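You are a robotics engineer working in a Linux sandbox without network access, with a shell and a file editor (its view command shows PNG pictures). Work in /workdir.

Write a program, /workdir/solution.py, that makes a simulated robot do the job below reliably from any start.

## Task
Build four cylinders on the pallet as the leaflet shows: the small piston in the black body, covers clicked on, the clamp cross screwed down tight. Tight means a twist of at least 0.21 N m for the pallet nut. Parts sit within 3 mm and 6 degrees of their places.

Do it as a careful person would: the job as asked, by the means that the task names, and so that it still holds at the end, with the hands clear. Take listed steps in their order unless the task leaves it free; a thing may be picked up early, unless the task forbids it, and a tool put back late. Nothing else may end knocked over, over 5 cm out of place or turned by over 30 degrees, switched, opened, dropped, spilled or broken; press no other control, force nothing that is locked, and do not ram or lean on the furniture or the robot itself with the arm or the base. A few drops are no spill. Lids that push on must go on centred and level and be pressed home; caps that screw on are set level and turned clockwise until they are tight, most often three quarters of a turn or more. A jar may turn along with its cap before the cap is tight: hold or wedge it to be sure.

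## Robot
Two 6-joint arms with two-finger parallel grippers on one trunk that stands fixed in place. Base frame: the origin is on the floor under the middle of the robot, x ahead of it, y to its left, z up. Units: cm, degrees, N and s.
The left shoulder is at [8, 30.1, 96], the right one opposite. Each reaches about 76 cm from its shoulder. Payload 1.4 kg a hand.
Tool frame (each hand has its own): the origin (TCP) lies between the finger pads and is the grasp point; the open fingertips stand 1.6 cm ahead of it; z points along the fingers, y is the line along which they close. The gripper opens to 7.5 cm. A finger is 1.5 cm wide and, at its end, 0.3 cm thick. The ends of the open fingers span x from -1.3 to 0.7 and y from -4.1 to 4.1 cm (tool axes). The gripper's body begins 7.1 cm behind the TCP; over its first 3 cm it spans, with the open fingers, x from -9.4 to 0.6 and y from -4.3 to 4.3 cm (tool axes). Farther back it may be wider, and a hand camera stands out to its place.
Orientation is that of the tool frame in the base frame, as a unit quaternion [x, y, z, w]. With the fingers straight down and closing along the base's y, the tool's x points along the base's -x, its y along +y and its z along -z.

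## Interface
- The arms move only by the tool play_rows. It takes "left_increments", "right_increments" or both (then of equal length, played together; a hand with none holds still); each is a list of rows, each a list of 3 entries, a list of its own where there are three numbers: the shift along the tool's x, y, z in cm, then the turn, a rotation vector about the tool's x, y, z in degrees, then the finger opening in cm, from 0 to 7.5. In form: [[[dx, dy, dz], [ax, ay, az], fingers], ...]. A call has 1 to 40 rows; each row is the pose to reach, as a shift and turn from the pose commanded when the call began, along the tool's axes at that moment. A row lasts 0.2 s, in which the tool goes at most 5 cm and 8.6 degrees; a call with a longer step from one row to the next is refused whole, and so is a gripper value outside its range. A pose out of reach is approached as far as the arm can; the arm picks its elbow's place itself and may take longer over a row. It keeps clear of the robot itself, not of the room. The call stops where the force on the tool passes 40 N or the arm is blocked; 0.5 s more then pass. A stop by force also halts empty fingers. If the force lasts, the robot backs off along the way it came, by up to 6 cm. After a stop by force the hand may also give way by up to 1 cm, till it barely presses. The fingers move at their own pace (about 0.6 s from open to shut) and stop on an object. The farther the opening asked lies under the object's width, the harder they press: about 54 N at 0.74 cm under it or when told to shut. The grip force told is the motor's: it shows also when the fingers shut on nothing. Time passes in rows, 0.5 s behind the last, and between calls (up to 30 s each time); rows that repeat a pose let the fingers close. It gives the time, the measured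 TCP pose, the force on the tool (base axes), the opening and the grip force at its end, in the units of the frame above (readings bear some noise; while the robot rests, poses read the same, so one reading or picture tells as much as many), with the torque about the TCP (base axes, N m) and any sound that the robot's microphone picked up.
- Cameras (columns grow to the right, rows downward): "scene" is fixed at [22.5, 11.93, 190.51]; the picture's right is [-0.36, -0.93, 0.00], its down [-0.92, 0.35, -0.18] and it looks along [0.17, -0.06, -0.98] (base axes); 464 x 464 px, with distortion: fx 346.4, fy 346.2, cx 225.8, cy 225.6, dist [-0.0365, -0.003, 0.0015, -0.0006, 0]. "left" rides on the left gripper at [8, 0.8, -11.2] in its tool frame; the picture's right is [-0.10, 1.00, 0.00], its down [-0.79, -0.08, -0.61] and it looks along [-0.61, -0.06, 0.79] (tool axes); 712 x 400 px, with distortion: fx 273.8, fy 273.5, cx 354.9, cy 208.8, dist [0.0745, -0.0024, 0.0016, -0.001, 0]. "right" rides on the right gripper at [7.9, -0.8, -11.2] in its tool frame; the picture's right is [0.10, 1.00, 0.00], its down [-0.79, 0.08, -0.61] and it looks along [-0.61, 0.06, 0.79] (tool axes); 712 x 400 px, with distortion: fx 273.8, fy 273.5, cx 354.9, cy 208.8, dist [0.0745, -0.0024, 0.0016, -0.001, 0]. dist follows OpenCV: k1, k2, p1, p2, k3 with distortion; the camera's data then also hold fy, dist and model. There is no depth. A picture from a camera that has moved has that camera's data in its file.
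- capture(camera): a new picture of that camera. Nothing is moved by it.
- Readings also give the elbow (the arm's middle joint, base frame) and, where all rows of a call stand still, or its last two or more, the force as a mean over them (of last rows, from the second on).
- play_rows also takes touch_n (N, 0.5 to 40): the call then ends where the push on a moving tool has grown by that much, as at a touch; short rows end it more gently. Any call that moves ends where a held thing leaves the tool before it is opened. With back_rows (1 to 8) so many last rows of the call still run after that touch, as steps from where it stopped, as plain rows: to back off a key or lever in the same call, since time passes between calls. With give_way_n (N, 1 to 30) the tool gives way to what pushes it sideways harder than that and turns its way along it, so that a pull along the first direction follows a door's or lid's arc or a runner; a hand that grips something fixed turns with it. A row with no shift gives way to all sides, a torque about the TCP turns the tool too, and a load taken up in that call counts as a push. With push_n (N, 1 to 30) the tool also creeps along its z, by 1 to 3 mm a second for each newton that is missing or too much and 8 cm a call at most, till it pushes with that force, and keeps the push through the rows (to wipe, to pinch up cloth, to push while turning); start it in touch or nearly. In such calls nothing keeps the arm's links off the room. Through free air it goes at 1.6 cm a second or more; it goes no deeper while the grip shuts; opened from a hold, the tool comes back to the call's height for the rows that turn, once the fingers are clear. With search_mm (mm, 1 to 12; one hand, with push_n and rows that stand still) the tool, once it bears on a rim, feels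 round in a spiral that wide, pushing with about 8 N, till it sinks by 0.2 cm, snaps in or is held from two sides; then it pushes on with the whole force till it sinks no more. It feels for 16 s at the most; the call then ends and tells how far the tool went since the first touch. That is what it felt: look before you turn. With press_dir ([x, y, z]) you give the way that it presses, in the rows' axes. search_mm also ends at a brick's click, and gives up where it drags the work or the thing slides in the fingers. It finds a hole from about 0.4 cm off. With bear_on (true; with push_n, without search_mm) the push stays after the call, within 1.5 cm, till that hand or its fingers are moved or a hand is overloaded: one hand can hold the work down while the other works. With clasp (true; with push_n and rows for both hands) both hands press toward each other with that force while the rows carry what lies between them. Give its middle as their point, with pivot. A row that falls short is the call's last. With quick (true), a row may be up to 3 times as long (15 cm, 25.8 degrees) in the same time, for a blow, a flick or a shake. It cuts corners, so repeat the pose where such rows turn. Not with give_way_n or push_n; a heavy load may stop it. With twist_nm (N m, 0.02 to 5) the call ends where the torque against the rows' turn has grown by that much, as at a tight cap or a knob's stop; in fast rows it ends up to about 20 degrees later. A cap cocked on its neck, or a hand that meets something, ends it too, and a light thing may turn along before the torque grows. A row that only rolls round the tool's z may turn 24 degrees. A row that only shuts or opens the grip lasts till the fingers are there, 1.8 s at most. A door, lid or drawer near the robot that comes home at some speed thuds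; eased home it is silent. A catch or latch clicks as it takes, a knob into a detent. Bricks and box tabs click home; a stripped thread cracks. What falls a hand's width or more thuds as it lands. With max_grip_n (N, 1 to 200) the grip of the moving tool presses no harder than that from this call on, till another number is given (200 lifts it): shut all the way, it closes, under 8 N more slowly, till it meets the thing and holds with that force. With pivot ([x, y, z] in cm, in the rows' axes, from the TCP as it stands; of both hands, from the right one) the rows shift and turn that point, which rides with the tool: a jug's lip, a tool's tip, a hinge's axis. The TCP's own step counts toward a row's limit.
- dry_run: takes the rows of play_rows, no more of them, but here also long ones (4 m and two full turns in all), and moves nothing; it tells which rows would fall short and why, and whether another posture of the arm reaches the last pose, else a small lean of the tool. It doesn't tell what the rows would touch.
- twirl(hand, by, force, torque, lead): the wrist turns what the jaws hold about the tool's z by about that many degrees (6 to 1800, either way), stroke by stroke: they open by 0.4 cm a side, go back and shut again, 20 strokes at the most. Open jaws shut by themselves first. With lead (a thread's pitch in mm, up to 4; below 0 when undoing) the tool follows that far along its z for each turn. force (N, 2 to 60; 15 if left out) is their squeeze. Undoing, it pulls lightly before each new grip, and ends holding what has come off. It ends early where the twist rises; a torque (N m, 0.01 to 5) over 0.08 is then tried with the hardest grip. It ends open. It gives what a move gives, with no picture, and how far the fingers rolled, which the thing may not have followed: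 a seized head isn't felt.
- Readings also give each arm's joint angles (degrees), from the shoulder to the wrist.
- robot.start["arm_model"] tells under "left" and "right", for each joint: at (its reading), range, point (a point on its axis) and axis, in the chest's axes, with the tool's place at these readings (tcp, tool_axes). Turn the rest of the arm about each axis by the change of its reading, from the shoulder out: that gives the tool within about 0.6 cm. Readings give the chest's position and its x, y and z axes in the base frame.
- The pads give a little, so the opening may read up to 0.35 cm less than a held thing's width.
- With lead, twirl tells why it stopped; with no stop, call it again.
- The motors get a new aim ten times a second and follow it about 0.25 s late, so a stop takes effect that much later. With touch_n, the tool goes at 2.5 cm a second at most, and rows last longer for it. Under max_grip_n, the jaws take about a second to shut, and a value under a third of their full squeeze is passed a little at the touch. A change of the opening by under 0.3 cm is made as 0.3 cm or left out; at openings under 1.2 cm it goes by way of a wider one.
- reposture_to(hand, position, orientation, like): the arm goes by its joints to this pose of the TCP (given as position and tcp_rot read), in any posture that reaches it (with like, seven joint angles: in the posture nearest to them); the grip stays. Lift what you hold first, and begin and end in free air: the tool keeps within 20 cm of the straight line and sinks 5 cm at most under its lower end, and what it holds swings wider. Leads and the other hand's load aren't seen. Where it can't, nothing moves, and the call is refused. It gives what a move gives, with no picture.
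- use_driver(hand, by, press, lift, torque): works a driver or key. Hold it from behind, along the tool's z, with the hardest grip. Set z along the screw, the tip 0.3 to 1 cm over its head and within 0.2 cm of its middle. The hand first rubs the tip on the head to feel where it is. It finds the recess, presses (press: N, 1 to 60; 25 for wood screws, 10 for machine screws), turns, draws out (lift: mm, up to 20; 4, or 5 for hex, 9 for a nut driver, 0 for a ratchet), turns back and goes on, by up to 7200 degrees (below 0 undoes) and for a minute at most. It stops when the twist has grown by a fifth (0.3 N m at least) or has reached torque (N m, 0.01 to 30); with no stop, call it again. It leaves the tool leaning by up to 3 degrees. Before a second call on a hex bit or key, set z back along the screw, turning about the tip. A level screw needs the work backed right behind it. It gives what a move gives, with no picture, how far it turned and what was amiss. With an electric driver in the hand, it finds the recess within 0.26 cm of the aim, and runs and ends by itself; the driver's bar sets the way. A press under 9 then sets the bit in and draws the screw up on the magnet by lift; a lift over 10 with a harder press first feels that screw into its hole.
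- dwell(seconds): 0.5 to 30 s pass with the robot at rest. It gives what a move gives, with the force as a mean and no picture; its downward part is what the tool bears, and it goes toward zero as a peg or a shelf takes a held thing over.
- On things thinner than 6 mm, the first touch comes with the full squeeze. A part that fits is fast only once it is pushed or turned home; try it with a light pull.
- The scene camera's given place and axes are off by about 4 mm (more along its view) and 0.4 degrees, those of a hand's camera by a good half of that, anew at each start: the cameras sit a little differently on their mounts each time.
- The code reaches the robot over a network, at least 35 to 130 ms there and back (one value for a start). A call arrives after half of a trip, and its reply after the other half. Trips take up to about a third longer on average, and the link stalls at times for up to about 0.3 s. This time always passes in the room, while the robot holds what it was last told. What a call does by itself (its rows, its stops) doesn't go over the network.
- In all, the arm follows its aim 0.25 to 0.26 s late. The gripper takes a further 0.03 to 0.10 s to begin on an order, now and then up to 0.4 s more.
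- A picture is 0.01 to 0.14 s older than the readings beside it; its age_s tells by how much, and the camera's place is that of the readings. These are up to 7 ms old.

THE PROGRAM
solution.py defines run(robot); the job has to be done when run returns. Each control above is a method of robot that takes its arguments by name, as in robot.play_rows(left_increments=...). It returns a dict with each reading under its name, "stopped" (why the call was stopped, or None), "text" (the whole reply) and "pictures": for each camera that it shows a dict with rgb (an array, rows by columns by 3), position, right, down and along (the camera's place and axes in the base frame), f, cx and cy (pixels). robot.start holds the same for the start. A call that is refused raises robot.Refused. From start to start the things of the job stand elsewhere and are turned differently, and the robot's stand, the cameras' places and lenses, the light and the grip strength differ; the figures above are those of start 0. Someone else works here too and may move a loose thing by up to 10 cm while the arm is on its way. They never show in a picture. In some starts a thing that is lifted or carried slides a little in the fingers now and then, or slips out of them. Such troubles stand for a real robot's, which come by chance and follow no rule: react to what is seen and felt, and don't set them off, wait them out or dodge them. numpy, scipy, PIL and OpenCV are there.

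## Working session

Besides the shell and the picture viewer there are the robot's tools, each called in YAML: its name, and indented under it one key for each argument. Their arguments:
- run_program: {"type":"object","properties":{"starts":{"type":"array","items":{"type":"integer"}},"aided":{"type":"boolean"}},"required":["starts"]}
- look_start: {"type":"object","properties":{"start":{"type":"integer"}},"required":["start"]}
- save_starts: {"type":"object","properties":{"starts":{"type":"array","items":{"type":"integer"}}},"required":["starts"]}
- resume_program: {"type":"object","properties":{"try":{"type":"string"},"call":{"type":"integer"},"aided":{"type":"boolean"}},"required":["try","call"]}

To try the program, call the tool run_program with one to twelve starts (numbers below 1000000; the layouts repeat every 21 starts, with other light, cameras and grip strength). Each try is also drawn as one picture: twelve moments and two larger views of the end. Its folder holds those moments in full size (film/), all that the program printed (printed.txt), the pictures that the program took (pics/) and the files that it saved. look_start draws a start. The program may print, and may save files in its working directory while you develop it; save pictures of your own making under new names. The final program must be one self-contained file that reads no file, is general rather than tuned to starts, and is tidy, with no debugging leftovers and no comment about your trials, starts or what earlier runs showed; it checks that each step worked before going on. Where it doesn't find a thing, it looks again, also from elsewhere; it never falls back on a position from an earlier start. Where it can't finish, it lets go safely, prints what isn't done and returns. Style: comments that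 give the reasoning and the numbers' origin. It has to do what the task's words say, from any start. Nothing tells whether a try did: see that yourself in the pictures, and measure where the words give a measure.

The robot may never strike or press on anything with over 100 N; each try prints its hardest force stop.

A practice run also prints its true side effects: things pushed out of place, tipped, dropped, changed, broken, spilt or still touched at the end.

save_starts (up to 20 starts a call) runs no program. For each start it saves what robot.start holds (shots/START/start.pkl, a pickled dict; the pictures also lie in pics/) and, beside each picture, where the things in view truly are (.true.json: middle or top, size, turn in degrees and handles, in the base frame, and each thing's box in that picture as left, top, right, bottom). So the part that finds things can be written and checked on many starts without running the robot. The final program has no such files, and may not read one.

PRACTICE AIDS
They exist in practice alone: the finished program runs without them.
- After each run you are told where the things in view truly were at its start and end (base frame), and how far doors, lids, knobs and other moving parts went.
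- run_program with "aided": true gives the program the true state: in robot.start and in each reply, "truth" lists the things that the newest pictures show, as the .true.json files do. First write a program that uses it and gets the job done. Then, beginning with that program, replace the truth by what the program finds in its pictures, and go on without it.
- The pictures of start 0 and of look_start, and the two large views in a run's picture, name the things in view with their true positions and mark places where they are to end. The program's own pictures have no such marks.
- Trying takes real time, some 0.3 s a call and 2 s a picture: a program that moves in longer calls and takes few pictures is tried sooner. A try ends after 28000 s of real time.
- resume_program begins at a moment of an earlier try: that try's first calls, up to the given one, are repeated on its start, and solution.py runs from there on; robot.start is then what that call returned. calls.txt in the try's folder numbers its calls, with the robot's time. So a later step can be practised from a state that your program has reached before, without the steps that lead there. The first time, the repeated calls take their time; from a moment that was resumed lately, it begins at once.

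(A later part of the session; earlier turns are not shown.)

```bash
cd /workdir && cat src/s00_head.py src/s10_geom.py src/s20_shape.py src/s30_parts.py
```

```text
import copy
import itertools
import re

import cv2
import numpy as np
from scipy.linalg import block_diag
from scipy.spatial import ConvexHull
from scipy.spatial.transform import Rotation

# ---------------------------------------------------------------- poses
# A pose is a 4 x 4 matrix, in cm.  Angles are in degrees unless a name says otherwise.

UP = np.array([0.0, 0.0, 1.0])
inv = np.linalg.inv
norm = np.linalg.norm


def turn(vector):
    return cv2.Rodrigues(np.radians(np.array(vector, float)))[0]


def turn_of(matrix):
    return np.degrees(Rotation.from_matrix(matrix[:3, :3]).as_rotvec())


def pose(place=(0, 0, 0), axes=np.eye(3)):
    out = np.eye(4)
    out[:3, :3], out[:3, 3] = axes, place
    return out


def step_pose(step):
    """The pose for six numbers: a shift and a rotation vector."""
    return pose(step[:3], turn(step[3:]))


def step_of(at):
    return np.r_[at[:3, 3], turn_of(at)]


def upright(x, y, z, yaw=0.0):
    return pose((x, y, z), turn([0, 0, yaw]))


def moved(at, by):
    return pose(at[:3, 3] + by, at[:3, :3])


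def carry(at, points):
    return np.asarray(points, float) @ at[:3, :3].T + at[:3, 3]


def yaw_of(at):
    return np.degrees(np.arctan2(at[1, 0], at[0, 0]))


def wrap(angle, period=360.0):
    return (angle + period / 2) % period - period / 2


def unit(v):
    return v / np.maximum(norm(v, axis=-1, keepdims=True), 1e-12)


def lean_of(at):
    return np.degrees(np.arccos(np.clip(at[2, 2], -1, 1)))


def leaning(at):
    """The turn that takes the vertical straight to the pose's z."""
    return turn(unit(np.cross(UP, at[:3, 2])) * lean_of(at))


def ring(radius, z, count, first=0.0, last=None):
    """Points on a level circle, or on its arc between two angles."""
    a = np.radians(np.linspace(first, first + 360, count, endpoint=False) if last is None else np.linspace(first, last, count))
    return np.c_[radius * np.cos(a), radius * np.sin(a), np.full(count, z)]


def rings(radius, *heights):
    return np.concatenate([ring(radius, z, 8) for z in heights])


# ---------------------------------------------------------------- solids

(VOID, WOOD, PLATE, WHITE, RED, BLACK, SILVER, BLUE, ORANGE, YELLOW, BRASS, STEEL, HOLE, COIL, FINGER) = range(15)
METALS = (STEEL, COIL, SILVER)
# Colours (R, G, B) as the hand cameras show them where the bench top is WOOD.
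COLOUR = np.array([(90, 90, 95), (158, 128, 88), (62, 66, 74), (168, 165, 158), (135, 28, 38), (36, 35, 37),
                   (130, 128, 128), (45, 85, 150), (195, 70, 42), (175, 135, 30), (135, 90, 30), (120, 112, 108),
                   (45, 42, 40), (115, 108, 102), (42, 41, 40)], np.float32)


class Shape:
    """A solid made of turned profiles and convex blocks, in its own frame."""

    def __init__(self):
        self.lathes, self.blocks, self.lines = [], [], []

    def lathe(self, stuff, profile, at=(0.0, 0.0)):
        self.lathes.append((stuff, np.array(profile, float), np.array([at[0], at[1], 0.0])))
        return self

    def block(self, stuff, corners):
        self.blocks.append((stuff, np.unique(ConvexHull(corners).equations.round(6), axis=0)))
        return self

    def slab(self, stuff, outline, low, high):
        for z in (low, high):
            ring = np.c_[outline, np.full(len(outline), z)]
            self.lines += [(a, b) for a, b in zip(ring, np.roll(ring, 1, 0)) if norm(a - b) > 1]
        return self.block(stuff, [(x, y, z) for x, y in outline for z in (low, high)])

    def edges(self, eye, gap):
        """Points along all rims and outlines as seen from eye, gap radians apart: place, direction, edge number."""
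        found, lines = [], [(a, b, 1000 + i) for i, (a, b) in enumerate(self.lines)]
        for i, (_, profile, at) in enumerate(self.lathes):
            d = eye - at
            step = gap * norm(d - UP * profile[:, 1].mean())
            for j, (r, z) in enumerate(profile):
                if r > 0 and (j == 0 or (r, z) != tuple(profile[0])):
                    n = int(np.clip(2 * np.pi * r / step, 8, 90))
                    a = (np.arange(n) + 0.5) * 2 * np.pi / n
                    c, s = np.cos(a), np.sin(a)
                    found.append((np.c_[r * c, r * s, 0 * a + z] + at, np.c_[-s, c, 0 * a], np.full(n, 40 * i + j)))
            for j, ((r, z0), (r1, z1)) in enumerate(zip(profile[:-1], profile[1:])):
                if 0 < r == r1 < norm(d[:2]) and z1 - z0 > 0.25:
                    for side in (-1, 1):
                        a = np.arctan2(d[1], d[0]) + side * np.arccos(r / norm(d[:2]))
                        foot = at + (r + 0.002) * np.array([np.cos(a), np.sin(a), 0])
                        lines.append((foot + UP * z0, foot + UP * z1, 40 * i + 20 + j))
        for a, b, number in lines:
            n = int(np.clip(norm(b - a) / (gap * norm(eye - (a + b) / 2)), 1, 70))
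            share = (np.arange(n)[:, None] + 1) / (n + 1)
            found.append((a + share * (b - a), np.tile(unit(b - a), (n, 1)), np.full(n, number)))
        return [np.concatenate(column) for column in zip(*found)]

    def hit(self, eye, rays):
        """First hit of each ray: its distance (in ray lengths), the stuff and the surface's normal."""
        best = np.full(len(rays), np.inf)
        stuffs, normals = np.zeros(len(rays), int), np.zeros((len(rays), 3))

        def keep(index, t, stuff, normal):
            nearer = t < best[index]
            index = index[nearer]
            best[index], stuffs[index], normals[index] = t[nearer], stuff, normal[nearer]

        square = (rays ** 2).sum(1)
        with np.errstate(all="ignore"):
            for stuff, profile, at in self.lathes:
                o = eye - at
                low, high = profile[:, 1].min(), profile[:, 1].max()
                c = o - UP * (low + high) / 2
                index = np.flatnonzero(c @ c - (rays @ c) ** 2 / square
                                       < profile[:, 0].max() ** 2 + (high - low) ** 2 / 4 + 1e-3)
                if not len(index):
                    continue
                d = rays[index]
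                (r0, z0), (r1, z1) = profile[:-1].T, profile[1:].T
                flat = z0 == z1
                slope = np.where(flat, 0, (r1 - r0) / (z1 - z0))
                a, b, dz = r0 + slope * (o[2] - z0), slope * d[:, 2:], d[:, 2:]
                dd, od = (d[:, :2] ** 2).sum(1)[:, None], (d[:, :2] @ o[:2])[:, None]
                qa, qb = dd - b * b, od - a * b
                root = np.sqrt(qb * qb - qa * (o[:2] @ o[:2] - a * a))
                t = np.full(root.shape, np.inf)
                for sign in (-1, 1):
                    s = (-qb + sign * root) / qa
                    z = o[2] + s * dz
                    t = np.where((s > 0) & (s < t) & ((z - z0) * (z - z1) <= 0), s, t)
                s = (z0 - o[2]) / dz
                rr = o[:2] @ o[:2] + 2 * s * od + s * s * dd
                t = np.where(flat, np.where((s > 0) & ((rr - r0 * r0) * (rr - r1 * r1) <= 0), s, np.inf), t)
                j = t.argmin(1)
                t = t[np.arange(len(t)), j]
                out = unit(o[:2] + d[:, :2] * np.where(np.isfinite(t), t, 0)[:, None])
                keep(index, t, stuff, unit(np.c_[out * (z1 - z0)[j, None], (r0 - r1)[j]]))
            for stuff, planes in self.blocks:
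                along = rays @ planes[:, :3].T
                t = -(planes[:, :3] @ eye + planes[:, 3]) / along
                entry = np.where(along < 0, t, -np.inf)
                j = entry.argmax(1)
                enter = entry.max(1)
                index = np.flatnonzero((enter > 0) & (enter <= np.where(along >= 0, t, np.inf).min(1)))
                keep(index, enter[index], stuff, planes[j[index], :3])
        return best, stuffs, normals


def cast(things, rays):
    """First hit of camera rays on things, each a (shape, pose in the camera's frame): depth, stuff, normal, which."""
    depth, stuff = np.full(len(rays), 1e4), np.zeros(len(rays), int)
    normal, which = np.zeros((len(rays), 3)), np.full(len(rays), -1)
    for i, (shape, at) in enumerate(things):
        axes = at[:3, :3]
        t, s, n = shape.hit(-at[:3, 3] @ axes, rays @ axes)
        nearer = t < depth
        depth[nearer], stuff[nearer], normal[nearer], which[nearer] = t[nearer], s[nearer], n[nearer] @ axes.T, i
    return depth, stuff, normal, which


def rounded(half_x, half_y, radius):
    return np.array([(sx * (half_x - radius) + radius * np.cos(a), sy * (half_y - radius) + radius * np.sin(a))
                     for k, (sx, sy) in enumerate(((1, 1), (-1, 1), (-1, -1), (1, -1)))
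                     for a in np.radians(90 * k + np.array([0, 45, 90]))])


# ---------------------------------------------------------------- the parts
# Sizes are measured from hand-camera pictures.  Each part's frame has its origin in the middle of its underside.

TABLE_Z = 74.0
BASE_TOP = 1.0
DECK = 0.8
BODY_TOP = 3.18
BORE_FLOOR = 0.4
HEAD_TOP = 0.72
PLUG = 0.52
COVER_TOP = 1.39
HUB_TOP = 2.2
SHOULDER = 4.95
POST_TOP = 8.1
PINS = ((6.6, 0.0), (-6.6, 0.0))
# The pallet's x points to its large hole.  The leaflet wants each body in the ring of its own colour.
NESTS = (((3.4, 3.4), BLACK), ((3.4, -3.4), RED), ((-3.4, -3.4), SILVER), ((-3.4, 3.4), RED))
# The lowest edge of a standing part shows this far above the surface that it stands on.
FOOT = 0.03


class Kind:
    """One sort of part.

    columns: upright cylinders (x, y, radius, top) that contain it.
    grip: its width between the fingers, and the usual and the greatest height of the lowest finger corner over its underside.
    press: the opening at which both fingertips stand on it, and the height of the face that they stand on.
    period: the turn that leaves it looking the same; 0 for a round part.
    """

    def __init__(self, name, count, shape, columns, grip=(0, 0, 0), press=None, period=0):
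        self.name, self.count, self.shape, self.period = name, count, shape, period
        self.columns = np.array(columns, float)
        (self.width, *self.finger_heights), self.press = grip, press
        self.radius = (norm(self.columns[:, :2], axis=1) + self.columns[:, 2]).max()
        self.height = self.columns[:, 3].max()
        self.rims = np.concatenate([ring(r, z, 12) + at for _, profile, at in shape.lathes for r, z in profile if r]
                                   + [np.array(line) for line in shape.lines])
        self.probes, self.around, self.leans, self.rights, self.core = [], None, (), 0, []
        self.close_up = shape

    def shows(self, around, *probes):
        """What tells it in a picture: points of bare wood round it, and groups of points with their colour."""
        self.around, self.probes = np.array(around, float), [(colour, np.array(at, float)) for colour, at in probes]
        return self

    def falls(self, leans, rights, *core):
        """The leans at which it may come to rest after a fall, and groups of points inside it with their colour.  Let go
        at a lean of up to rights, it stands up by itself; that is some way short of where it would topple."""
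        self.leans, self.rights = leans, rights
        # Each group is kept with the share of it that should show the colour.  The whole part should show as new.
        self.core = [(colour, np.array(at, float), 0.6) for colour, at in core] + [("new", np.concatenate([at for _, at in core]), 0.3)]
        return self

    def lowest(self, at):
        return carry(at, self.rims)[:, 2].min()

    def fallen(self, at):
        """Whether a part at this pose does anything but stand on the bench."""
        return np.radians(lean_of(at)) * self.radius > 0.3 or at[2, 3] > TABLE_Z + 0.45


def plate_columns(half_x, half_y, top):
    """A rectangle, filled with columns that stand out of it by 0.3 cm at most."""
    return [(x, y, 1.3, top) for x in np.linspace(1 - half_x, half_x - 1, int(half_x) + 2)
            for y in np.linspace(1 - half_y, half_y - 1, int(half_y) + 2)]


def frame_points(half_x, half_y, z):
    return [(x * half_x, y * half_y, z) for x in (-1, -0.5, 0, 0.5, 1) for y in (-1, -0.4, 0.4, 1) if 1 in (abs(x), abs(y))]


def near_side(radius):
    """Bench points round the foot of a round part, on the side of the camera (its +x)."""
    return ring(radius, 0, 9, -100, 100)


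def make_pins():
    shape = Shape()
    for at, r in zip(PINS, (0.595, 0.395)):
        shape.lathe(STEEL, [(r, BASE_TOP), (r, 2.22), (r - 0.16, 2.51), (0, 2.51)], at)
    return shape


def make_plate(shape):
    return shape.slab(PLATE, rounded(10.0, 7.2, 0.2), FOOT, BASE_TOP)


def make_base():
    shape = make_plate(make_pins())
    for x in (-9.2, 9.2):
        for y in (-6.4, 6.4):
            shape.lathe(STEEL, [(0.38, 1.21), (0, 1.21)], (x, y))
    columns = plate_columns(10.0, 7.2, 1.2) + [(x, y, 0.6, 2.5) for x, y in PINS]
    return Kind("base plate", 1, shape, columns, period=360).shows(
        frame_points(12.2, 9.2, 0), ("dark grey", frame_points(8.2, 5.6, 1) + frame_points(4, 3, 1)))


def make_pallet():
    shape = Shape().slab(WHITE, rounded(7.91, 6.2, 0.5), FOOT, DECK)
    for at, stuff in NESTS:
        shape.lathe(stuff, [(2.45, DECK), (2.45, 1.56), (2.18, 1.56), (2.06, 1.44), (2.06, DECK)], at)
    for at, r in zip(PINS, (0.645, 0.445)):
        shape.lathe(HOLE, [(r, DECK + 0.005), (0, DECK + 0.005)], at)
    shape.lathe(SILVER, [(0.8, DECK), (0.8, SHOULDER), (0.4, SHOULDER), (0.4, 7.8), (0.295, POST_TOP), (0, POST_TOP)])
    columns = (plate_columns(7.9, 6.2, DECK) + [(x, y, 2.45, 1.56) for (x, y), _ in NESTS]
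               + [(0, 0, 0.8, SHOULDER), (0, 0, 0.4, POST_TOP)])
    white = [(x, y, DECK) for (x, y), _ in NESTS] + [(0, 4.5, DECK), (0, -4.5, DECK)]
    red = np.concatenate([ring(2.25, 1.2, 8) + (*at, 0) for at, stuff in NESTS if stuff == RED])
    kind = Kind("pallet", 1, shape, columns, (1.6, 2.2, 3.8), (2.8, DECK), 360)
    kind.shows(frame_points(9.2, 7.5, 0), ("white", white), ("not wood", frame_points(7.0, 5.3, DECK)))
    return kind.falls((0, 9), 0, ("white", white + frame_points(7.0, 5.3, DECK)), ("near red", red))


def make_body(name, count, stuff, top, wall, anywhere):
    bore = 0.995 if stuff == BLACK else 1.295
    shape = Shape().lathe(stuff, [(0, FOOT), (1.98, FOOT), (1.98, BODY_TOP), (1.61, BODY_TOP), (1.61, 2.72),
                                  (bore + 0.19, 2.72), (bore, 2.53), (bore, BORE_FLOOR), (0, BORE_FLOOR)])
    beside = np.r_[ring(2.7, BODY_TOP, 2, 90), ring(2.7, 2.0, 2, 90)]
    kind = Kind(name, count, shape, [(0, 0, 2.0, 3.2)], (4.0, 1.1, 2.2), (3.3, BODY_TOP))
    kind.shows(near_side(2.7), (top, np.r_[ring(1.7, BODY_TOP, 10), ring(0.8, BODY_TOP, 3)]), (wall, ring(1.7, 0.8, 7, -70, 70)),
               ("not " + (top if stuff == SILVER else wall), beside))
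    return kind.falls((0, 25, 55, 90, 180), 36, (anywhere, rings(1.75, 0.25, 1.6, 2.95)))


def make_piston(name, count, head, radius, rod, colours, *probes):
    shape = Shape().lathe(head, [(0, FOOT), (radius, FOOT), (radius, HEAD_TOP), (0, HEAD_TOP)])
    shape.lathe(rod, [(0.495, HEAD_TOP), (0.495, 4.46), (0.365, 4.6), (0, 4.6)])
    columns = [(0, 0, radius, HEAD_TOP), (0, 0, 0.5, 4.6)]
    kind = Kind(name, count, shape, columns, (1.0, 3.15, 3.85)).shows(near_side(radius + 0.6), *probes)
    return kind.falls((0, 25, 60, 80, 98, 115), 15, *zip(colours, (rings(radius - 0.1, 0.1, 0.6), rings(0.35, 1.5, 2.5, 3.5, 4.4))))


def make_cross():
    shape = Shape().lathe(ORANGE, [(0.46, FOOT), (1.29, FOOT), (1.29, HUB_TOP), (0.46, HUB_TOP), (0.46, FOOT)])
    columns, spots, gaps = [(0, 0, 1.3, HUB_TOP)], [], []
    for (x, y), _ in NESTS:
        shape.lathe(ORANGE, [(0.735, FOOT), (1.29, FOOT), (1.29, 0.6), (0.735, 0.6), (0.735, FOOT)], (x, y))
        out, across = unit(np.array([x, y])), unit(np.array([-y, x]))
        arm = [out * a + across * b for a, b in ((1, -0.585), (3.9, -0.585), (3.9, 0.585), (1, 0.585))]
        shape.slab(ORANGE, np.array(arm), FOOT, 0.6)
        columns += [(x, y, 1.3, 0.6)] + [(*(out * a), 0.7, 0.6) for a in (1.6, 2.4, 3.2)]
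        spots += [(*(out * a + across * b), 0.4) for a, b in ((2.0, 0), (3.4, 0), (4.8, 1.0), (4.8, -1.0), (5.8, 0))]
        gaps += [(*(out * 6.9), 0), (*(out + across) * 2.9, 0)]
    kind = Kind("clamp cross", 1, shape, columns, (2.6, 0.8, 1.3), (1.7, HUB_TOP), 90)
    return kind.shows(gaps, ("orange", spots)).falls((0, 12), 0, ("orange", spots))


BASE, PALLET, CROSS = make_base(), make_pallet(), make_cross()
# Under a lamp the black body's top shines as brightly as the silver one's.  Only their walls tell them apart.
BODIES = {RED: make_body("red body", 2, RED, "red", "red", "red"),
          BLACK: make_body("black body", 1, BLACK, "colourless", "coal", "black"),
          SILVER: make_body("silver body", 1, SILVER, "grey", "mirror", "metal")}
LARGE_PISTON = make_piston("large piston", 3, BLACK, 1.245, STEEL, ("black or seal", "metal"),
                           ("black", ring(0.9, 0.6, 9, -130, 130)), ("not black", ring(1.6, 2.6, 2, 90)))
SMALL_PISTON = make_piston("small piston", 1, BRASS, 0.94, BRASS, ("brass or seal", "brass or seal"),
                           ("brass", np.r_[ring(0.6, 0.5, 4, -100, 100), np.outer((1.5, 2.2, 2.9, 3.6, 4.2), UP)]),
                           ("not brass", np.r_[ring(1.1, 2.8, 2, 90), ring(1.1, 3.6, 2, 90)]))
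PISTONS = (LARGE_PISTON, SMALL_PISTON)
# In the fingers the red seal stands out from the black head, and its edges mustn't be taken for the head's.
LARGE_PISTON.close_up = copy.deepcopy(LARGE_PISTON.shape).lathe(RED, [(1.255, 0.21), (1.255, 0.51)])

SPRING = Kind("spring", 4, Shape().lathe(COIL, [(0, FOOT), (0.8, FOOT), (0.8, 1.48), (0, 1.48)]), [(0, 0, 0.8, 1.6)], (1.6, 0.35, 0.6))
SPRING.shows(np.r_[near_side(1.35), ring(1.35, 1.2, 2, 90), [(-1.4, 0, 1.6)]],
             ("steel", np.r_[ring(0.6, 0.35, 4, -90, 90), ring(0.6, 0.8, 4, 45), ring(0.6, 1.3, 6)]))
SPRING.falls((0, 90), 30, ("steel", rings(0.6, 0.25, 0.75, 1.25)))

COVER = Kind("cover", 4, Shape().lathe(BLUE, [(0.535, FOOT), (1.53, FOOT), (1.53, PLUG), (1.975, PLUG), (1.975, COVER_TOP),
                                              (0.535, COVER_TOP), (0.535, FOOT)]),
             [(0, 0, 2.0, 1.4)], (4.0, 0.62, 0.62), (2.5, COVER_TOP))
COVER.shows(near_side(2.6), ("blue", np.r_[ring(1.65, 1.3, 10), ring(1.0, 1.4, 4)]))
COVER.falls((0, 22, 90, 158, 180), 72, ("blue", np.r_[rings(1.75, 0.7, 1.2), rings(1.3, 0.2)]))

NUT = Kind("nut", 1, Shape().lathe(YELLOW, [(0.43, FOOT), (0.98, FOOT), (0.98, 0.35), (0.745, 0.35), (0.745, 1.45), (1.57, 1.45),
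                                            (1.57, 2.6), (0.43, 2.6), (0.43, FOOT)]), [(0, 0, 1.6, 2.6)], (3.2, 1.0, 1.6))
NUT.shows(near_side(2.1), ("yellow", np.r_[ring(1.25, 2.5, 10), ring(1.3, 1.7, 3, -60, 60)]))
NUT.falls((0, 25, 68, 90, 180), 22, ("yellow", np.r_[rings(1.35, 1.65, 2.4), rings(0.7, 0.2)]))

# Large and plain things come first, so that their pieces aren't taken for small ones.
KINDS = [BASE, PALLET, CROSS, COVER, *BODIES.values(), NUT, LARGE_PISTON, SMALL_PISTON, SPRING]
PIN_PAIR, BARE_PLATE = make_pins(), make_plate(Shape())
# Only the pallet is heavy enough to bend the arm (N).
PALLET_WEIGHT = 2.0
TABLE = Shape().block(WOOD, [(x, y, z) for x in (-200, 200) for y in (-200, 200) for z in (-3, 0)])
```

```bash
cd /workdir && cat src/s40_fit.py src/s45_hand.py src/s50_kin.py src/s65_room.py
```

```text
# ---------------------------------------------------------------- fitting solids to a picture


class Picture:
    """One camera picture, with its lens, and its colours scaled so that the bench top is WOOD."""

    def __init__(self, data, gain=None):
        self.focal, self.middle = np.array([data["f"], data["fy"]]), np.array([data["cx"], data["cy"]])
        self.lens = np.array(data["dist"], float)
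        axes = np.array([data["right"], data["down"], data["along"]], float).T
        self.read = pose(data["position"], Rotation.from_matrix(axes).as_matrix())
        self.raw = data["rgb"]
        self.height, self.width = self.raw.shape[:2]
        # The wood is by far the largest thing of its hue: red over green over blue, by moderate steps.
        r, g, b = (cv2.blur(self.raw, (3, 3))[::3, ::3].reshape(-1, 3) + 1.0).T
        wood = (r > 1.05 * g) & (r < 1.6 * g) & (g > 1.15 * b) & (g < 2.1 * b) & (r > 50)
        if wood.mean() > (0.02 if gain is None else 0.12):
            gain = COLOUR[WOOD] / [np.median(r[wood]), np.median(g[wood]), np.median(b[wood])]
        self.gain = np.ones(3, np.float32) if gain is None else np.float32(gain)
        self.expose(self.raw * self.gain)

    def expose(self, rgb):
        """A lens blurs light, not grey levels.  Only in light (about their square) does a blurred edge stay in place."""
        self.light = cv2.GaussianBlur(rgb ** 2, (0, 0), 0.6)
        self.rgb = np.sqrt(self.light)

    def project(self, points):
        x, y = np.moveaxis(points[..., :2] / np.maximum(points[..., 2:], 1e-3), -1, 0)
        k1, k2, p1, p2, _ = self.lens
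        rr = x * x + y * y
        # Far outside the picture the lens polynomial folds back, so it is held at its value for r^2 = 4.
        held = np.minimum(rr, 4.0)
        k = 1 + k1 * held + k2 * held * held
        near = rr < 4.0
        bent = np.stack([x * k + near * (2 * p1 * x * y + p2 * (rr + 2 * x * x)),
                         y * k + near * (p1 * (rr + 2 * y * y) + 2 * p2 * x * y)], -1)
        return bent * self.focal + self.middle

    def rays(self, pixels):
        pixels = np.asarray(pixels, float).reshape(-1, 2)
        rays = np.c_[(pixels - self.middle) / self.focal, np.ones(len(pixels))]
        for _ in range(5):
            rays[:, :2] += 0.85 * (pixels - self.project(rays)) / self.focal
        return rays

    def inside(self, pixels, margin=2):
        return ((pixels >= margin) & (pixels <= [self.width - 1 - margin, self.height - 1 - margin])).all(-1)

    def sample(self, image, pixels):
        flat = pixels.reshape(len(pixels), -1, 2).astype(np.float32)
        found = cv2.remap(image, flat[..., 0], flat[..., 1], cv2.INTER_CUBIC, borderMode=cv2.BORDER_REPLICATE)
        return found.reshape(pixels.shape[:-1] + image.shape[2:])

    def pull(self, points, normals):
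        """How many pixels points move along their normals in the picture, per cm along the camera's axes."""
        here = self.project(points)
        return np.stack([((self.project(points + 1e-3 * e) - here) * normals).sum(1) for e in np.eye(3)], 1) * 1e3


def drift(before, after):
    """By how many pixels the scene has moved between two pictures.  The fingers and their load move with the camera."""
    a, b = [cv2.GaussianBlur(cv2.cvtColor(data["rgb"], cv2.COLOR_RGB2GRAY), (0, 0), 1.0) for data in (before, after)]
    corners = cv2.goodFeaturesToTrack(a, 40, 0.05, 15, blockSize=11)
    if corners is None:
        return 0.0
    return float(np.percentile(norm(cv2.calcOpticalFlowPyrLK(a, b, corners, None)[0] - corners, axis=-1), 75))


def pixel_slopes(points, pull, frame):
    """The same for shifts and turns (degrees) of the points along and about the axes of frame."""
    return np.c_[pull @ frame[:3, :3], np.radians(np.cross(points - frame[:3, 3], pull) @ frame[:3, :3])]


def peaks(strength, steps):
    """Local maxima along each row, placed between the samples by a parabola: (places, heights), 0 high elsewhere."""
    before, at, after = strength[:, :-2], strength[:, 1:-1], strength[:, 2:]
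    peak = (at >= before) & (at > after) & (before > 0) & (after > 0)
    return steps[1:-1] + (steps[1] - steps[0]) / 2 * (after - before) / np.maximum(2 * at - before - after, 1e-6) * peak, at * peak


class Edges:
    """The edges that the first `count` of things should show in a picture; poses are in the camera's frame."""

    def __init__(self, picture, things, count, gap=3.0, outline_only=False):
        self.picture = picture
        columns = []
        for i, (shape, at) in enumerate(things[:count]):
            points, along, number = shape.edges(-at[:3, 3] @ at[:3, :3], gap / picture.focal[0])
            columns.append((points, carry(at, points), along @ at[:3, :3].T, number, np.full(len(points), i)))
        own, points, along, number, owner = [np.concatenate(column) for column in zip(*columns)]
        pixels = picture.project(points)
        way = picture.project(points + 0.01 * along) - pixels
        normal = unit(np.c_[-way[:, 1], way[:, 0]])
        index = np.flatnonzero(picture.inside(pixels, 3) & (points[:, 2] > 2))
        depth = cast(things, points[index] / points[index, 2:])[0]
        index = index[depth > points[index, 2] - 0.03]
        # What lies just to either side tells whether there is an edge at all, and between which colours.  A crease
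        # within one colour is weak, and of use only where no change of colour lies within two pixels.
        sides = picture.rays(np.concatenate([pixels[index] + k * normal[index] for k in (-0.25, 0.25, -2, 2)]))
        depth, stuff, facing, which = [np.array(np.split(column, 4)) for column in cast(things, sides)]
        change = stuff[0] != stuff[1]
        crease = ((facing[2] * facing[3]).sum(1) < 0.5) | (abs(depth[0] - depth[1]) > 0.8)
        crease &= ((facing[0] * facing[1]).sum(1) < 0.85) | (abs(depth[0] - depth[1]) > 0.8)
        keep = change | (crease & (stuff[2:] == stuff[0]).all(0) & (not outline_only))
        keep &= ~((stuff == FINGER) & (depth < points[index, 2] + 1.0)).any(0)
        stuff = stuff[:2]
        index, self.stuff, self.change = index[keep], stuff[:, keep], change[keep]
        self.own, self.points, self.number, self.owner = own[index], points[index], number[index], owner[index]
        self.pixels, self.normal = pixels[index], normal[index]
        step = COLOUR[self.stuff[1]] - COLOUR[self.stuff[0]]
        # Close under a part the white pallet lies in such deep shadow that it is the darker of the two.
        shaded = np.diff(COLOUR[self.stuff] * np.where(self.stuff == WHITE, 0.33, 1)[..., None], axis=0)[0]
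        self.ways = unit(np.stack([step, np.where(norm(shaded, axis=1, keepdims=True) > 60, shaded, step)], 1))
        # Bare metal mirrors its surroundings, and like colours differ by shading only: such edges have no known sign.
        metal = np.isin(self.stuff, METALS).any(0)
        self.signed = (norm(step, axis=1) > np.where(metal, 110, 35)) & (self.stuff != VOID).all(0)
        self.weight = np.where(self.signed, 1.0, np.where(self.change, 0.6, 0.3))

    def strength(self, slope):
        """How well colour slopes (edge, place, colour) agree with each edge."""
        size = norm(slope, axis=-1)
        along = (slope @ self.ways.transpose(0, 2, 1)).max(-1)
        return np.where(self.signed[:, None], size * np.clip(along / (size + 1e-6) / 0.7, 0, 1), size)

    def best_shift(self, reach):
        """The shift in the picture, up to reach pixels, that lays most of the edges on edges of the right kind."""
        step = 1 if reach <= 8 else 2
        rgb = cv2.GaussianBlur(self.picture.rgb, (0, 0), 0.6 * step)
        slopes = [cv2.Sobel(rgb, -1, dx, 1 - dx, scale=1 / 8) for dx in (1, 0)]
        span = np.arange(-(reach // step), reach // step + 1) * step
        shifts = np.stack(np.meshgrid(span, span), -1).reshape(-1, 2)
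        shifts = shifts[norm(shifts, axis=1) <= reach]
        some = self.pick(np.flatnonzero(self.change)[::max(1, self.change.sum() // 250)])
        u, v = np.moveaxis(np.rint(some.pixels).astype(int)[:, None] + shifts, -1, 0)
        u, v = u.clip(0, self.picture.width - 1), v.clip(0, self.picture.height - 1)
        across = slopes[0][v, u] * some.normal[:, :1, None] + slopes[1][v, u] * some.normal[:, 1:, None]
        along = slopes[1][v, u] * some.normal[:, :1, None] - slopes[0][v, u] * some.normal[:, 1:, None]
        s = np.maximum(some.strength(across) - 0.7 * norm(along, axis=-1), 0)
        score = some.weight @ (s / (s + 8.0)) * (1 - 0.15 * (norm(shifts, axis=1) / reach) ** 2)
        return shifts[score.argmax()].astype(float)

    def pick(self, index):
        out = copy.copy(self)
        for name, value in vars(self).items():
            if name != "picture":
                setattr(out, name, value[:, index] if name == "stuff" else value[index])
        return out

    def candidates(self, reach, shift):
        """Along each edge's normal: places (pixels from the edge) where the colour changes fastest, and how fast,
        in grey levels per pixel."""
        steps = np.arange(-reach - 1, reach + 1.01, 0.5)
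        along = self.normal[:, ::-1] * [1, -1]
        line = (self.pixels + shift)[:, None] + steps[:, None] * self.normal[:, None]
        light = sum(self.picture.sample(self.picture.light, line + k * along[:, None]) for k in (-1.2, 0, 1.2)).clip(1) / 3
        slope = (light[:, 2:] - light[:, :-2]) / (2 * np.sqrt(light.mean(1, keepdims=True)))
        place, strength = peaks(self.strength(slope) * self.picture.inside(line[:, 1:-1], 1), steps[1:-1])
        return place + (self.normal @ shift)[:, None], strength


class Fit:
    """Moves things (in the camera's frame) till their edges lie on the picture's.

    The unknowns are steps of six numbers: one of the whole room against the camera, then one of each thing in its
    own frame; `doubt` is their covariance.  `room` moves with the things and `hand` with the camera; these two only
    hide things or give them a background.
    """

    def __init__(self, picture, things, doubt, room=(), hand=(), reaches=(4, 2), search=0):
        count = len(things)
        prior = inv(doubt)
        self.state, self.doubt = np.zeros(len(prior)), doubt
        self.poses, motion = [at for _, at in things], np.eye(4)
        self.shares, self.counts, self.edges = np.zeros(count), np.zeros(count), None
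        for stage, reach in enumerate(reaches):
            scene = [(shape, at) for (shape, _), at in zip(things, self.poses)]
            scene += [(shape, motion @ at) for shape, at in room] + list(hand)
            edges = Edges(picture, scene, count, gap=4.0 if reach > 4 else 3.0, outline_only=reach > 4)
            if edges.change.sum() < 6:
                return
            shift = edges.best_shift(search) if search and stage == 0 else np.zeros(2)
            place, strength = edges.candidates(reach, shift)
            # Grain makes slopes of 2 or 3 grey levels; of two edges near each other the stronger is liked better.
            firm, liking = strength ** 2 / (strength ** 2 + 5.0 ** 2), strength / (strength + 15.0)
            rows, offset = np.arange(len(place)), edges.normal @ shift
            points, here = edges.points, np.zeros(len(place))
            for width in np.geomspace(0.7 * reach, max(0.5, 0.2 * reach), 5):
                j = (liking * np.exp(-0.5 * ((place - offset[:, None]) / (1.5 * width)) ** 2)).argmax(1)
                aim = place[rows, j]
                weight = edges.weight * firm[rows, j] / (1 + ((aim - offset) / width) ** 2) ** 2
                pull = picture.pull(points, edges.normal)
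                slopes = np.zeros((len(points), len(prior)))
                slopes[:, :6] = pixel_slopes(points, pull, motion)
                for i, at in enumerate(self.poses):
                    own = edges.owner == i
                    slopes[own, 6 + 6 * i:12 + 6 * i] = pixel_slopes(points[own], pull[own], at)
                information = slopes.T @ (slopes * weight[:, None]) + prior
                self.state += np.linalg.solve(information, slopes.T @ (weight * (aim - here)) - prior @ self.state)
                motion = step_pose(self.state[:6])
                self.poses = [motion @ at @ step_pose(self.state[6 + 6 * i:12 + 6 * i]) for i, (_, at) in enumerate(things)]
                stack = np.array(self.poses)[edges.owner]
                points = np.einsum("kij,kj->ki", stack[:, :3, :3], edges.own) + stack[:, :3, 3]
                offset = here = ((picture.project(points) - edges.pixels) * edges.normal).sum(1)
        self.edges, self.doubt = edges, inv(information)
        # An edge counts as found where a clear change of colour lies within a pixel of it.
        self.found = (abs(aim - here) < 1.0) & (strength[rows, j] > 4.0)
        worth = edges.weight * np.where(edges.change, 1.0, 0.5)
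        self.counts = np.bincount(edges.owner, worth, count)
        self.shares = np.bincount(edges.owner, worth * self.found, count) / np.maximum(self.counts, 1e-6)


# ---------------------------------------------------------------- the hand
# Tool frame.  One finger at opening 0, level by level: z, its far edge's x, its inner and its outer face's y.

FINGER_LEVELS = ((1.4, -0.45, 0.0, 0.25), (-1.5, -2.7, 0.0, 0.7), (-5.2, -6.1, 0.2, 2.3), (-7.2, -9.0, 0.2, 2.7))
FINGER_NEAR = 0.72
# Its outline as the hand's camera sees it: down the outer edge, along the tip and up the inner face's far edge.
FINGER_OUTLINE = np.array([(0.75, 2.13, -4.88), (0.75, 1.29, -2.88), (0.75, 0.68, -1.42), (0.75, 0.22, 1.14), (0.77, 0.0, 1.34),
                           (-0.3, -0.06, 1.25), (-1.82, -0.04, -0.38), (-3.33, 0.07, -2.08), (-4.78, 0.16, -3.68)])


def make_finger(side):
    """A finger's solid, 0.06 cm too large so that it masks safely."""
    shape = Shape()
    for pair in zip(FINGER_LEVELS[:-1], FINGER_LEVELS[1:]):
        shape.block(FINGER, [(x, side * y, z) for z, far, inner, outer in pair
                             for x in (FINGER_NEAR + 0.1, far) for y in (inner - 0.06, outer + 0.1)])
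    return shape.block(FINGER, [(x, side * y, z) for x in (1.0, -9.0) for y in (-4.6, 2.9) for z in (-5.9, -7.6)])


FINGERS = {side: make_finger(side) for side in (1, -1)}
PALM = Shape().block(FINGER, [(x, y, z) for x in (-9.4, 1.2) for y in (-4.6, 4.6) for z in (-13.0, -6.6)])


def hand_solids(tool, opening):
    return [(PALM, tool)] + [(FINGERS[side], tool @ pose((0, side * opening / 2, 0))) for side in (1, -1)]


def fit_mount(pictures, mount, opening):
    """Where the camera truly sits in the tool frame, from the open fingers' outline in its pictures.

    The given place is off by about 0.25 cm and 0.25 degrees.  The fingers stay put in the pictures while all else
    moves, so the brightest value of each pixel shows them dark on a light ground.
    """
    picture = pictures[0]
    light = np.max([p.light.mean(2) for p in pictures], 0)
    share = (np.arange(8)[:, None] + 0.5) / 8
    pieces = [(a + share * (b - a), np.tile(unit(b - a), (8, 1))) for a, b in zip(FINGER_OUTLINE[:-1], FINGER_OUTLINE[1:])
              if norm(b - a) > 0.5]
    own, along = [np.concatenate(column) for column in zip(*pieces)]
    side = np.repeat([1.0, -1.0], len(own))[:, None]
    own, along = [np.r_[v, v * [1, -1, 1]] for v in (own + [0, opening / 2, 0], along)]
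    prior, state = np.diag(1 / np.repeat([0.25, 0.25], 3) ** 2), np.zeros(6)
    for reach in (16, 12, 8, 5, 3, 2, 2):
        tool = inv(mount) @ step_pose(state)
        points = carry(tool, own)
        pixels = picture.project(points)
        way = picture.project(carry(tool, own + 0.01 * along)) - pixels
        outward = unit(np.c_[-way[:, 1], way[:, 0]]) * side
        steps = np.arange(-reach - 1, reach + 1.01, 0.5)
        line = picture.sample(light, pixels[:, None] + steps[:, None] * outward[:, None])
        place, strength = peaks((line[:, 2:] - line[:, :-2]).clip(0), steps[1:-1])
        j = (np.arange(len(place)), strength.argmax(1))
        weight = 4.0 * (strength[j] > 500) / (1 + (place[j] / (0.4 * reach)) ** 2)
        slopes = pixel_slopes(points, picture.pull(points, outward), tool)
        state += np.linalg.solve(slopes.T @ (slopes * weight[:, None]) + prior, slopes.T @ (weight * place[j]) - prior @ state)
    return inv(step_pose(state)) @ mount


# ---------------------------------------------------------------- the arms' geometry
# Lengths are those of robot.start["arm_model"].  side is +1 for the left arm and -1 for the right one.

UPPER_ARM, FOREARM, FOREARM_BEND, WRIST_LINK = 26.4, 25.225, 13.76, 7.4
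SHOULDER_OUT = 2.0
WRIST_TO_TCP = np.array([4.4, 0.0, 16.63])
# The joints' ranges, less a degree.
JOINT_LOW, JOINT_HIGH = np.array([-100, -80, 3, -87, 3, -117]), np.array([100, 100, 170, 87, 177, 117])


def root_of(side):
    return np.array([6.0, 30.0 * side, 96.0])


def orient(yaw, tilt):
    """Tool axes with the fingers closing on a level line, tipped up from straight down by tilt, toward yaw."""
    return turn([0, 0, yaw]) @ turn([0, -tilt, 0]) @ np.diag([-1.0, 1.0, -1.0])


def joint_frames(side, q):
    """The frame behind each joint; the joints turn about their z, y, y, y, x and z."""
    links = (pose(root_of(side), turn([0, 0, -side * q[0]])), pose((SHOULDER_OUT, 0, 0), turn([0, q[1], 0])),
             pose((0, 0, UPPER_ARM), turn([0, q[2] - FOREARM_BEND, 0])), pose((0, 0, FOREARM), turn([0, q[3] + FOREARM_BEND, 0])),
             pose((0, 0, WRIST_LINK), turn([-side * (q[4] - 90), 0, 0])), pose((0, 0, 0), turn([0, 0, -side * q[5]])))
    return list(itertools.accumulate(links, np.matmul))


def tool_for(side, q):
    return joint_frames(side, q)[-1] @ pose(WRIST_TO_TCP)


def joints_for(side, at):
    """Joint angles for tool poses, and how far from the shoulder they put the wrist (cm).  Toward a pose out of reach
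    the elbow stays 4 degrees short of straight."""
    x, z = at[..., :3, 0], at[..., :3, 2]
    w = at[..., :3, 3] - at[..., :3, :3] @ WRIST_TO_TCP - root_of(side)
    ahead = unit(w * [1, 1, 0])
    across = np.cross(UP, ahead)
    pitch = np.arctan2((z * ahead).sum(-1), -z[..., 2])
    r = norm(w[..., :2], axis=-1) - SHOULDER_OUT - WRIST_LINK * np.sin(pitch)
    h = w[..., 2] + WRIST_LINK * np.cos(pitch)
    stretch = np.hypot(r, h)
    bend = np.arccos(np.clip((stretch ** 2 - UPPER_ARM ** 2 - FOREARM ** 2) / (2 * UPPER_ARM * FOREARM), -1, 0.9976))
    shoulder = np.arctan2(r, h) - np.arctan2(FOREARM * np.sin(bend), UPPER_ARM + FOREARM * np.cos(bend))
    unrolled = -(ahead * np.cos(pitch)[..., None] + UP * np.sin(pitch)[..., None])
    roll = np.arctan2((x * np.cross(z, unrolled)).sum(-1), (x * unrolled).sum(-1))
    q = np.degrees([-side * np.arctan2(w[..., 1], w[..., 0]), shoulder, bend, np.pi - pitch - shoulder - bend,
                    side * np.arcsin(np.clip((z * across).sum(-1), -1, 1)), -side * roll])
    return np.moveaxis(q, 0, -1) + [0, 0, FOREARM_BEND, -FOREARM_BEND, 90, 0], stretch


def within_ranges(side, at):
    """The pose, or one near it that the arm can take."""
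    q, stretch = joints_for(side, at)
    return at if stretch < 51.59 and (JOINT_LOW <= q).all() and (q <= JOINT_HIGH).all() else tool_for(side, q.clip(JOINT_LOW, JOINT_HIGH))


class Errors:
    """Why a hand isn't where it is read: offsets of the joints, the arm's root and the tool, and sag under weight.

    The last six numbers take up what is left over in one posture; they fade as the arm leaves it.
    """

    SPREAD = np.r_[[1.5, 1.5, 1.5, 3.5, 3.5, 3.5], [0.6] * 3, [0.6] * 3, [0.25] * 3, [0.4] * 3, [0.6] * 3, [0.07] * 3, [0.12] * 3]
    LOCAL = slice(21, 27)

    def __init__(self, side):
        self.side, self.values, self.posture = side, np.zeros(len(self.SPREAD)), np.zeros(6)

    def fading(self, q):
        return np.exp(-norm(q - self.posture) / 25.0)

    def parts(self, q, values):
        """The joints' offsets, and the poses in front of and behind the arm."""
        frames = joint_frames(self.side, q)
        # The shoulder, the elbow and the wrist sag by the level distance to the hand; 40 cm gives the stated number.
        levers = [(frames[5][:3, 3] + 8 * frames[5][:3, 2] - f[:3, 3]) @ frames[0][:3, 0] / 40 for f in frames[1:4]]
        root = pose(root_of(self.side))
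        return (values[:6] + np.r_[0, values[18:21] * levers, 0, 0], root @ step_pose(values[6:12]) @ inv(root),
                step_pose(values[12:18] + values[self.LOCAL] * self.fading(q)))

    def true(self, read, values=None):
        q = joints_for(self.side, read)[0]
        offsets, front, back = self.parts(q, self.values if values is None else values)
        return front @ tool_for(self.side, q + offsets) @ inv(tool_for(self.side, q)) @ read @ back

    def read(self, true):
        """The reading at which the tool is truly at this pose, or as near to it as the arm's length allows."""
        q = joints_for(self.side, true)[0]
        for _ in range(3):
            offsets, front, back = self.parts(q, self.values)
            q = joints_for(self.side, inv(front) @ true @ inv(back))[0] - offsets
        return tool_for(self.side, q)


# ---------------------------------------------------------------- room for the hand

# The robot's beam, on which both arms stand: its front face and its top, with the room that dry_run asks for.
BEAM_X, BEAM_TOP = 17.4, 86.0
# The point of the pads that a part's axis runs through; for any tilt that axis leaves the pads by their lowest corner.
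PAD = np.array([0.1, 0.0, 0.7])
FINGER_CORNER, FAR_CORNER = np.array([FINGER_NEAR, 0.0, 1.4]), np.array([FINGER_LEVELS[0][1], 0.0, 1.4])
# The camera's housing lies behind its lens, which is at x = 8 and z = -11.2; its size was felt by lowering it onto the bench.
HOUSING = np.array([(x, y, z) for x, z in ((10.1, -12.6), (9.4, -11.6), (8.6, -10.6), (7.1, -11.8)) for y in (-2.2, -0.7, 0.7, 2.2)])
HOUSING_ROOM = 0.35


def hand_points(opening):
    """Points on the hand's skin (tool frame), each with the room that it needs under it."""
    points = []
    levels = np.array(FINGER_LEVELS)[::-1]
    for z in np.r_[np.arange(1.4, -2, -0.6), np.arange(-2.6, -7.3, -0.9)]:
        far, inner, outer = [np.interp(z, levels[:, 0], levels[:, k]) for k in (1, 2, 3)]
        for x in np.linspace(FINGER_NEAR, far, int((FINGER_NEAR - far) / 1.1) + 2):
            points += [(x, side * (opening / 2 + y), z, 0.02 + 0.1 * (1.4 - z)) for side in (1, -1) for y in (inner, outer + 0.1)]
    points += [(x, y, -6.2, 0.8) for x in (0.8, -3, -6, -9.4) for y in np.linspace(-4.4, 4.4, 9)]
    points += [(x - 4.4, y, z, 1.0) for z in (-10, -14, -18) for x, y, _ in ring(5.0, 0, 10)]
    points += [(x, y, -11.1, 1.5) for x in np.linspace(0.8, 7.2, 6) for y in (-0.5, 0.5)]
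    points += [(*spot, HOUSING_ROOM) for spot in HOUSING]
    return np.array(points)


def load_points(kind, hold):
    """The same for a part in the fingers.  It may hang askew by 4 degrees."""
    points = np.concatenate([ring(r, z, 8) + [x, y, 0] for x, y, r, top in kind.columns[::1 + len(kind.columns) // 40] for z in (0, top)])
    if kind is PALLET:
        points = np.r_[points[::7], frame_points(7.9, 6.2, 0)]
    return np.c_[carry(hold, points), 0.07 * norm(points[:, :2], axis=1)]


def columns_of(thing):
    """Upright cylinders (x, y, top, radius) that contain the thing.  A leaning column takes several."""
    x, y, radius, top = thing.kind.columns.T
    slant = np.sin(np.radians(lean_of(thing.at)))
    return np.concatenate([np.c_[carry(thing.at, np.c_[x, y, share * top]) + np.outer(radius * slant, UP), radius]
                           for share in ((1,) if lean_of(thing.at) < 3 else (1, 0.67, 0.33, 0))])


class Room:
    """For each height, the level distance from every place to the nearest thing that rises above it."""

    CELL, CORNER, SIZE = 0.2, np.array([0.0, -75.0]), (480, 780)

    def __init__(self, columns):
        columns = np.array(columns)
        tops = np.ceil(columns[:, 2] * 5 - 0.3) / 5
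        self.tops = np.r_[np.unique(tops), BEAM_TOP]
        free = np.ones(self.SIZE, np.uint8)
        free[:int(BEAM_X / self.CELL)] = 0
        self.distance = np.full((len(self.tops) + 1,) + self.SIZE, 30.0, np.float32)
        for k, top in list(enumerate(self.tops))[::-1]:
            for x, y, _, r in columns[tops == top]:
                middle = np.rint(([x, y] - self.CORNER) / self.CELL * 16).astype(int)[::-1]
                cv2.circle(free, tuple(middle.tolist()), int((r / self.CELL - 0.3) * 16), 0, -1, shift=4)
            self.distance[k] = cv2.distanceTransform(free, cv2.DIST_L2, 5) * self.CELL

    def clearance(self, poses, points, extra=0.0):
        """For each pose, the least level distance of the points to things that come within their room plus extra."""
        spots = np.einsum("...ij,pj->...pi", poses[..., :3, :3], points[:, :3]) + poses[..., None, :3, 3]
        height = spots[..., 2] - points[:, 3] - extra
        i, j = np.moveaxis(np.rint((spots[..., :2] - self.CORNER) / self.CELL).astype(int).clip(0, np.array(self.SIZE) - 1), -1, 0)
        return (self.distance[np.searchsorted(self.tops, height), i, j] * (height > TABLE_Z)).min(-1)
```

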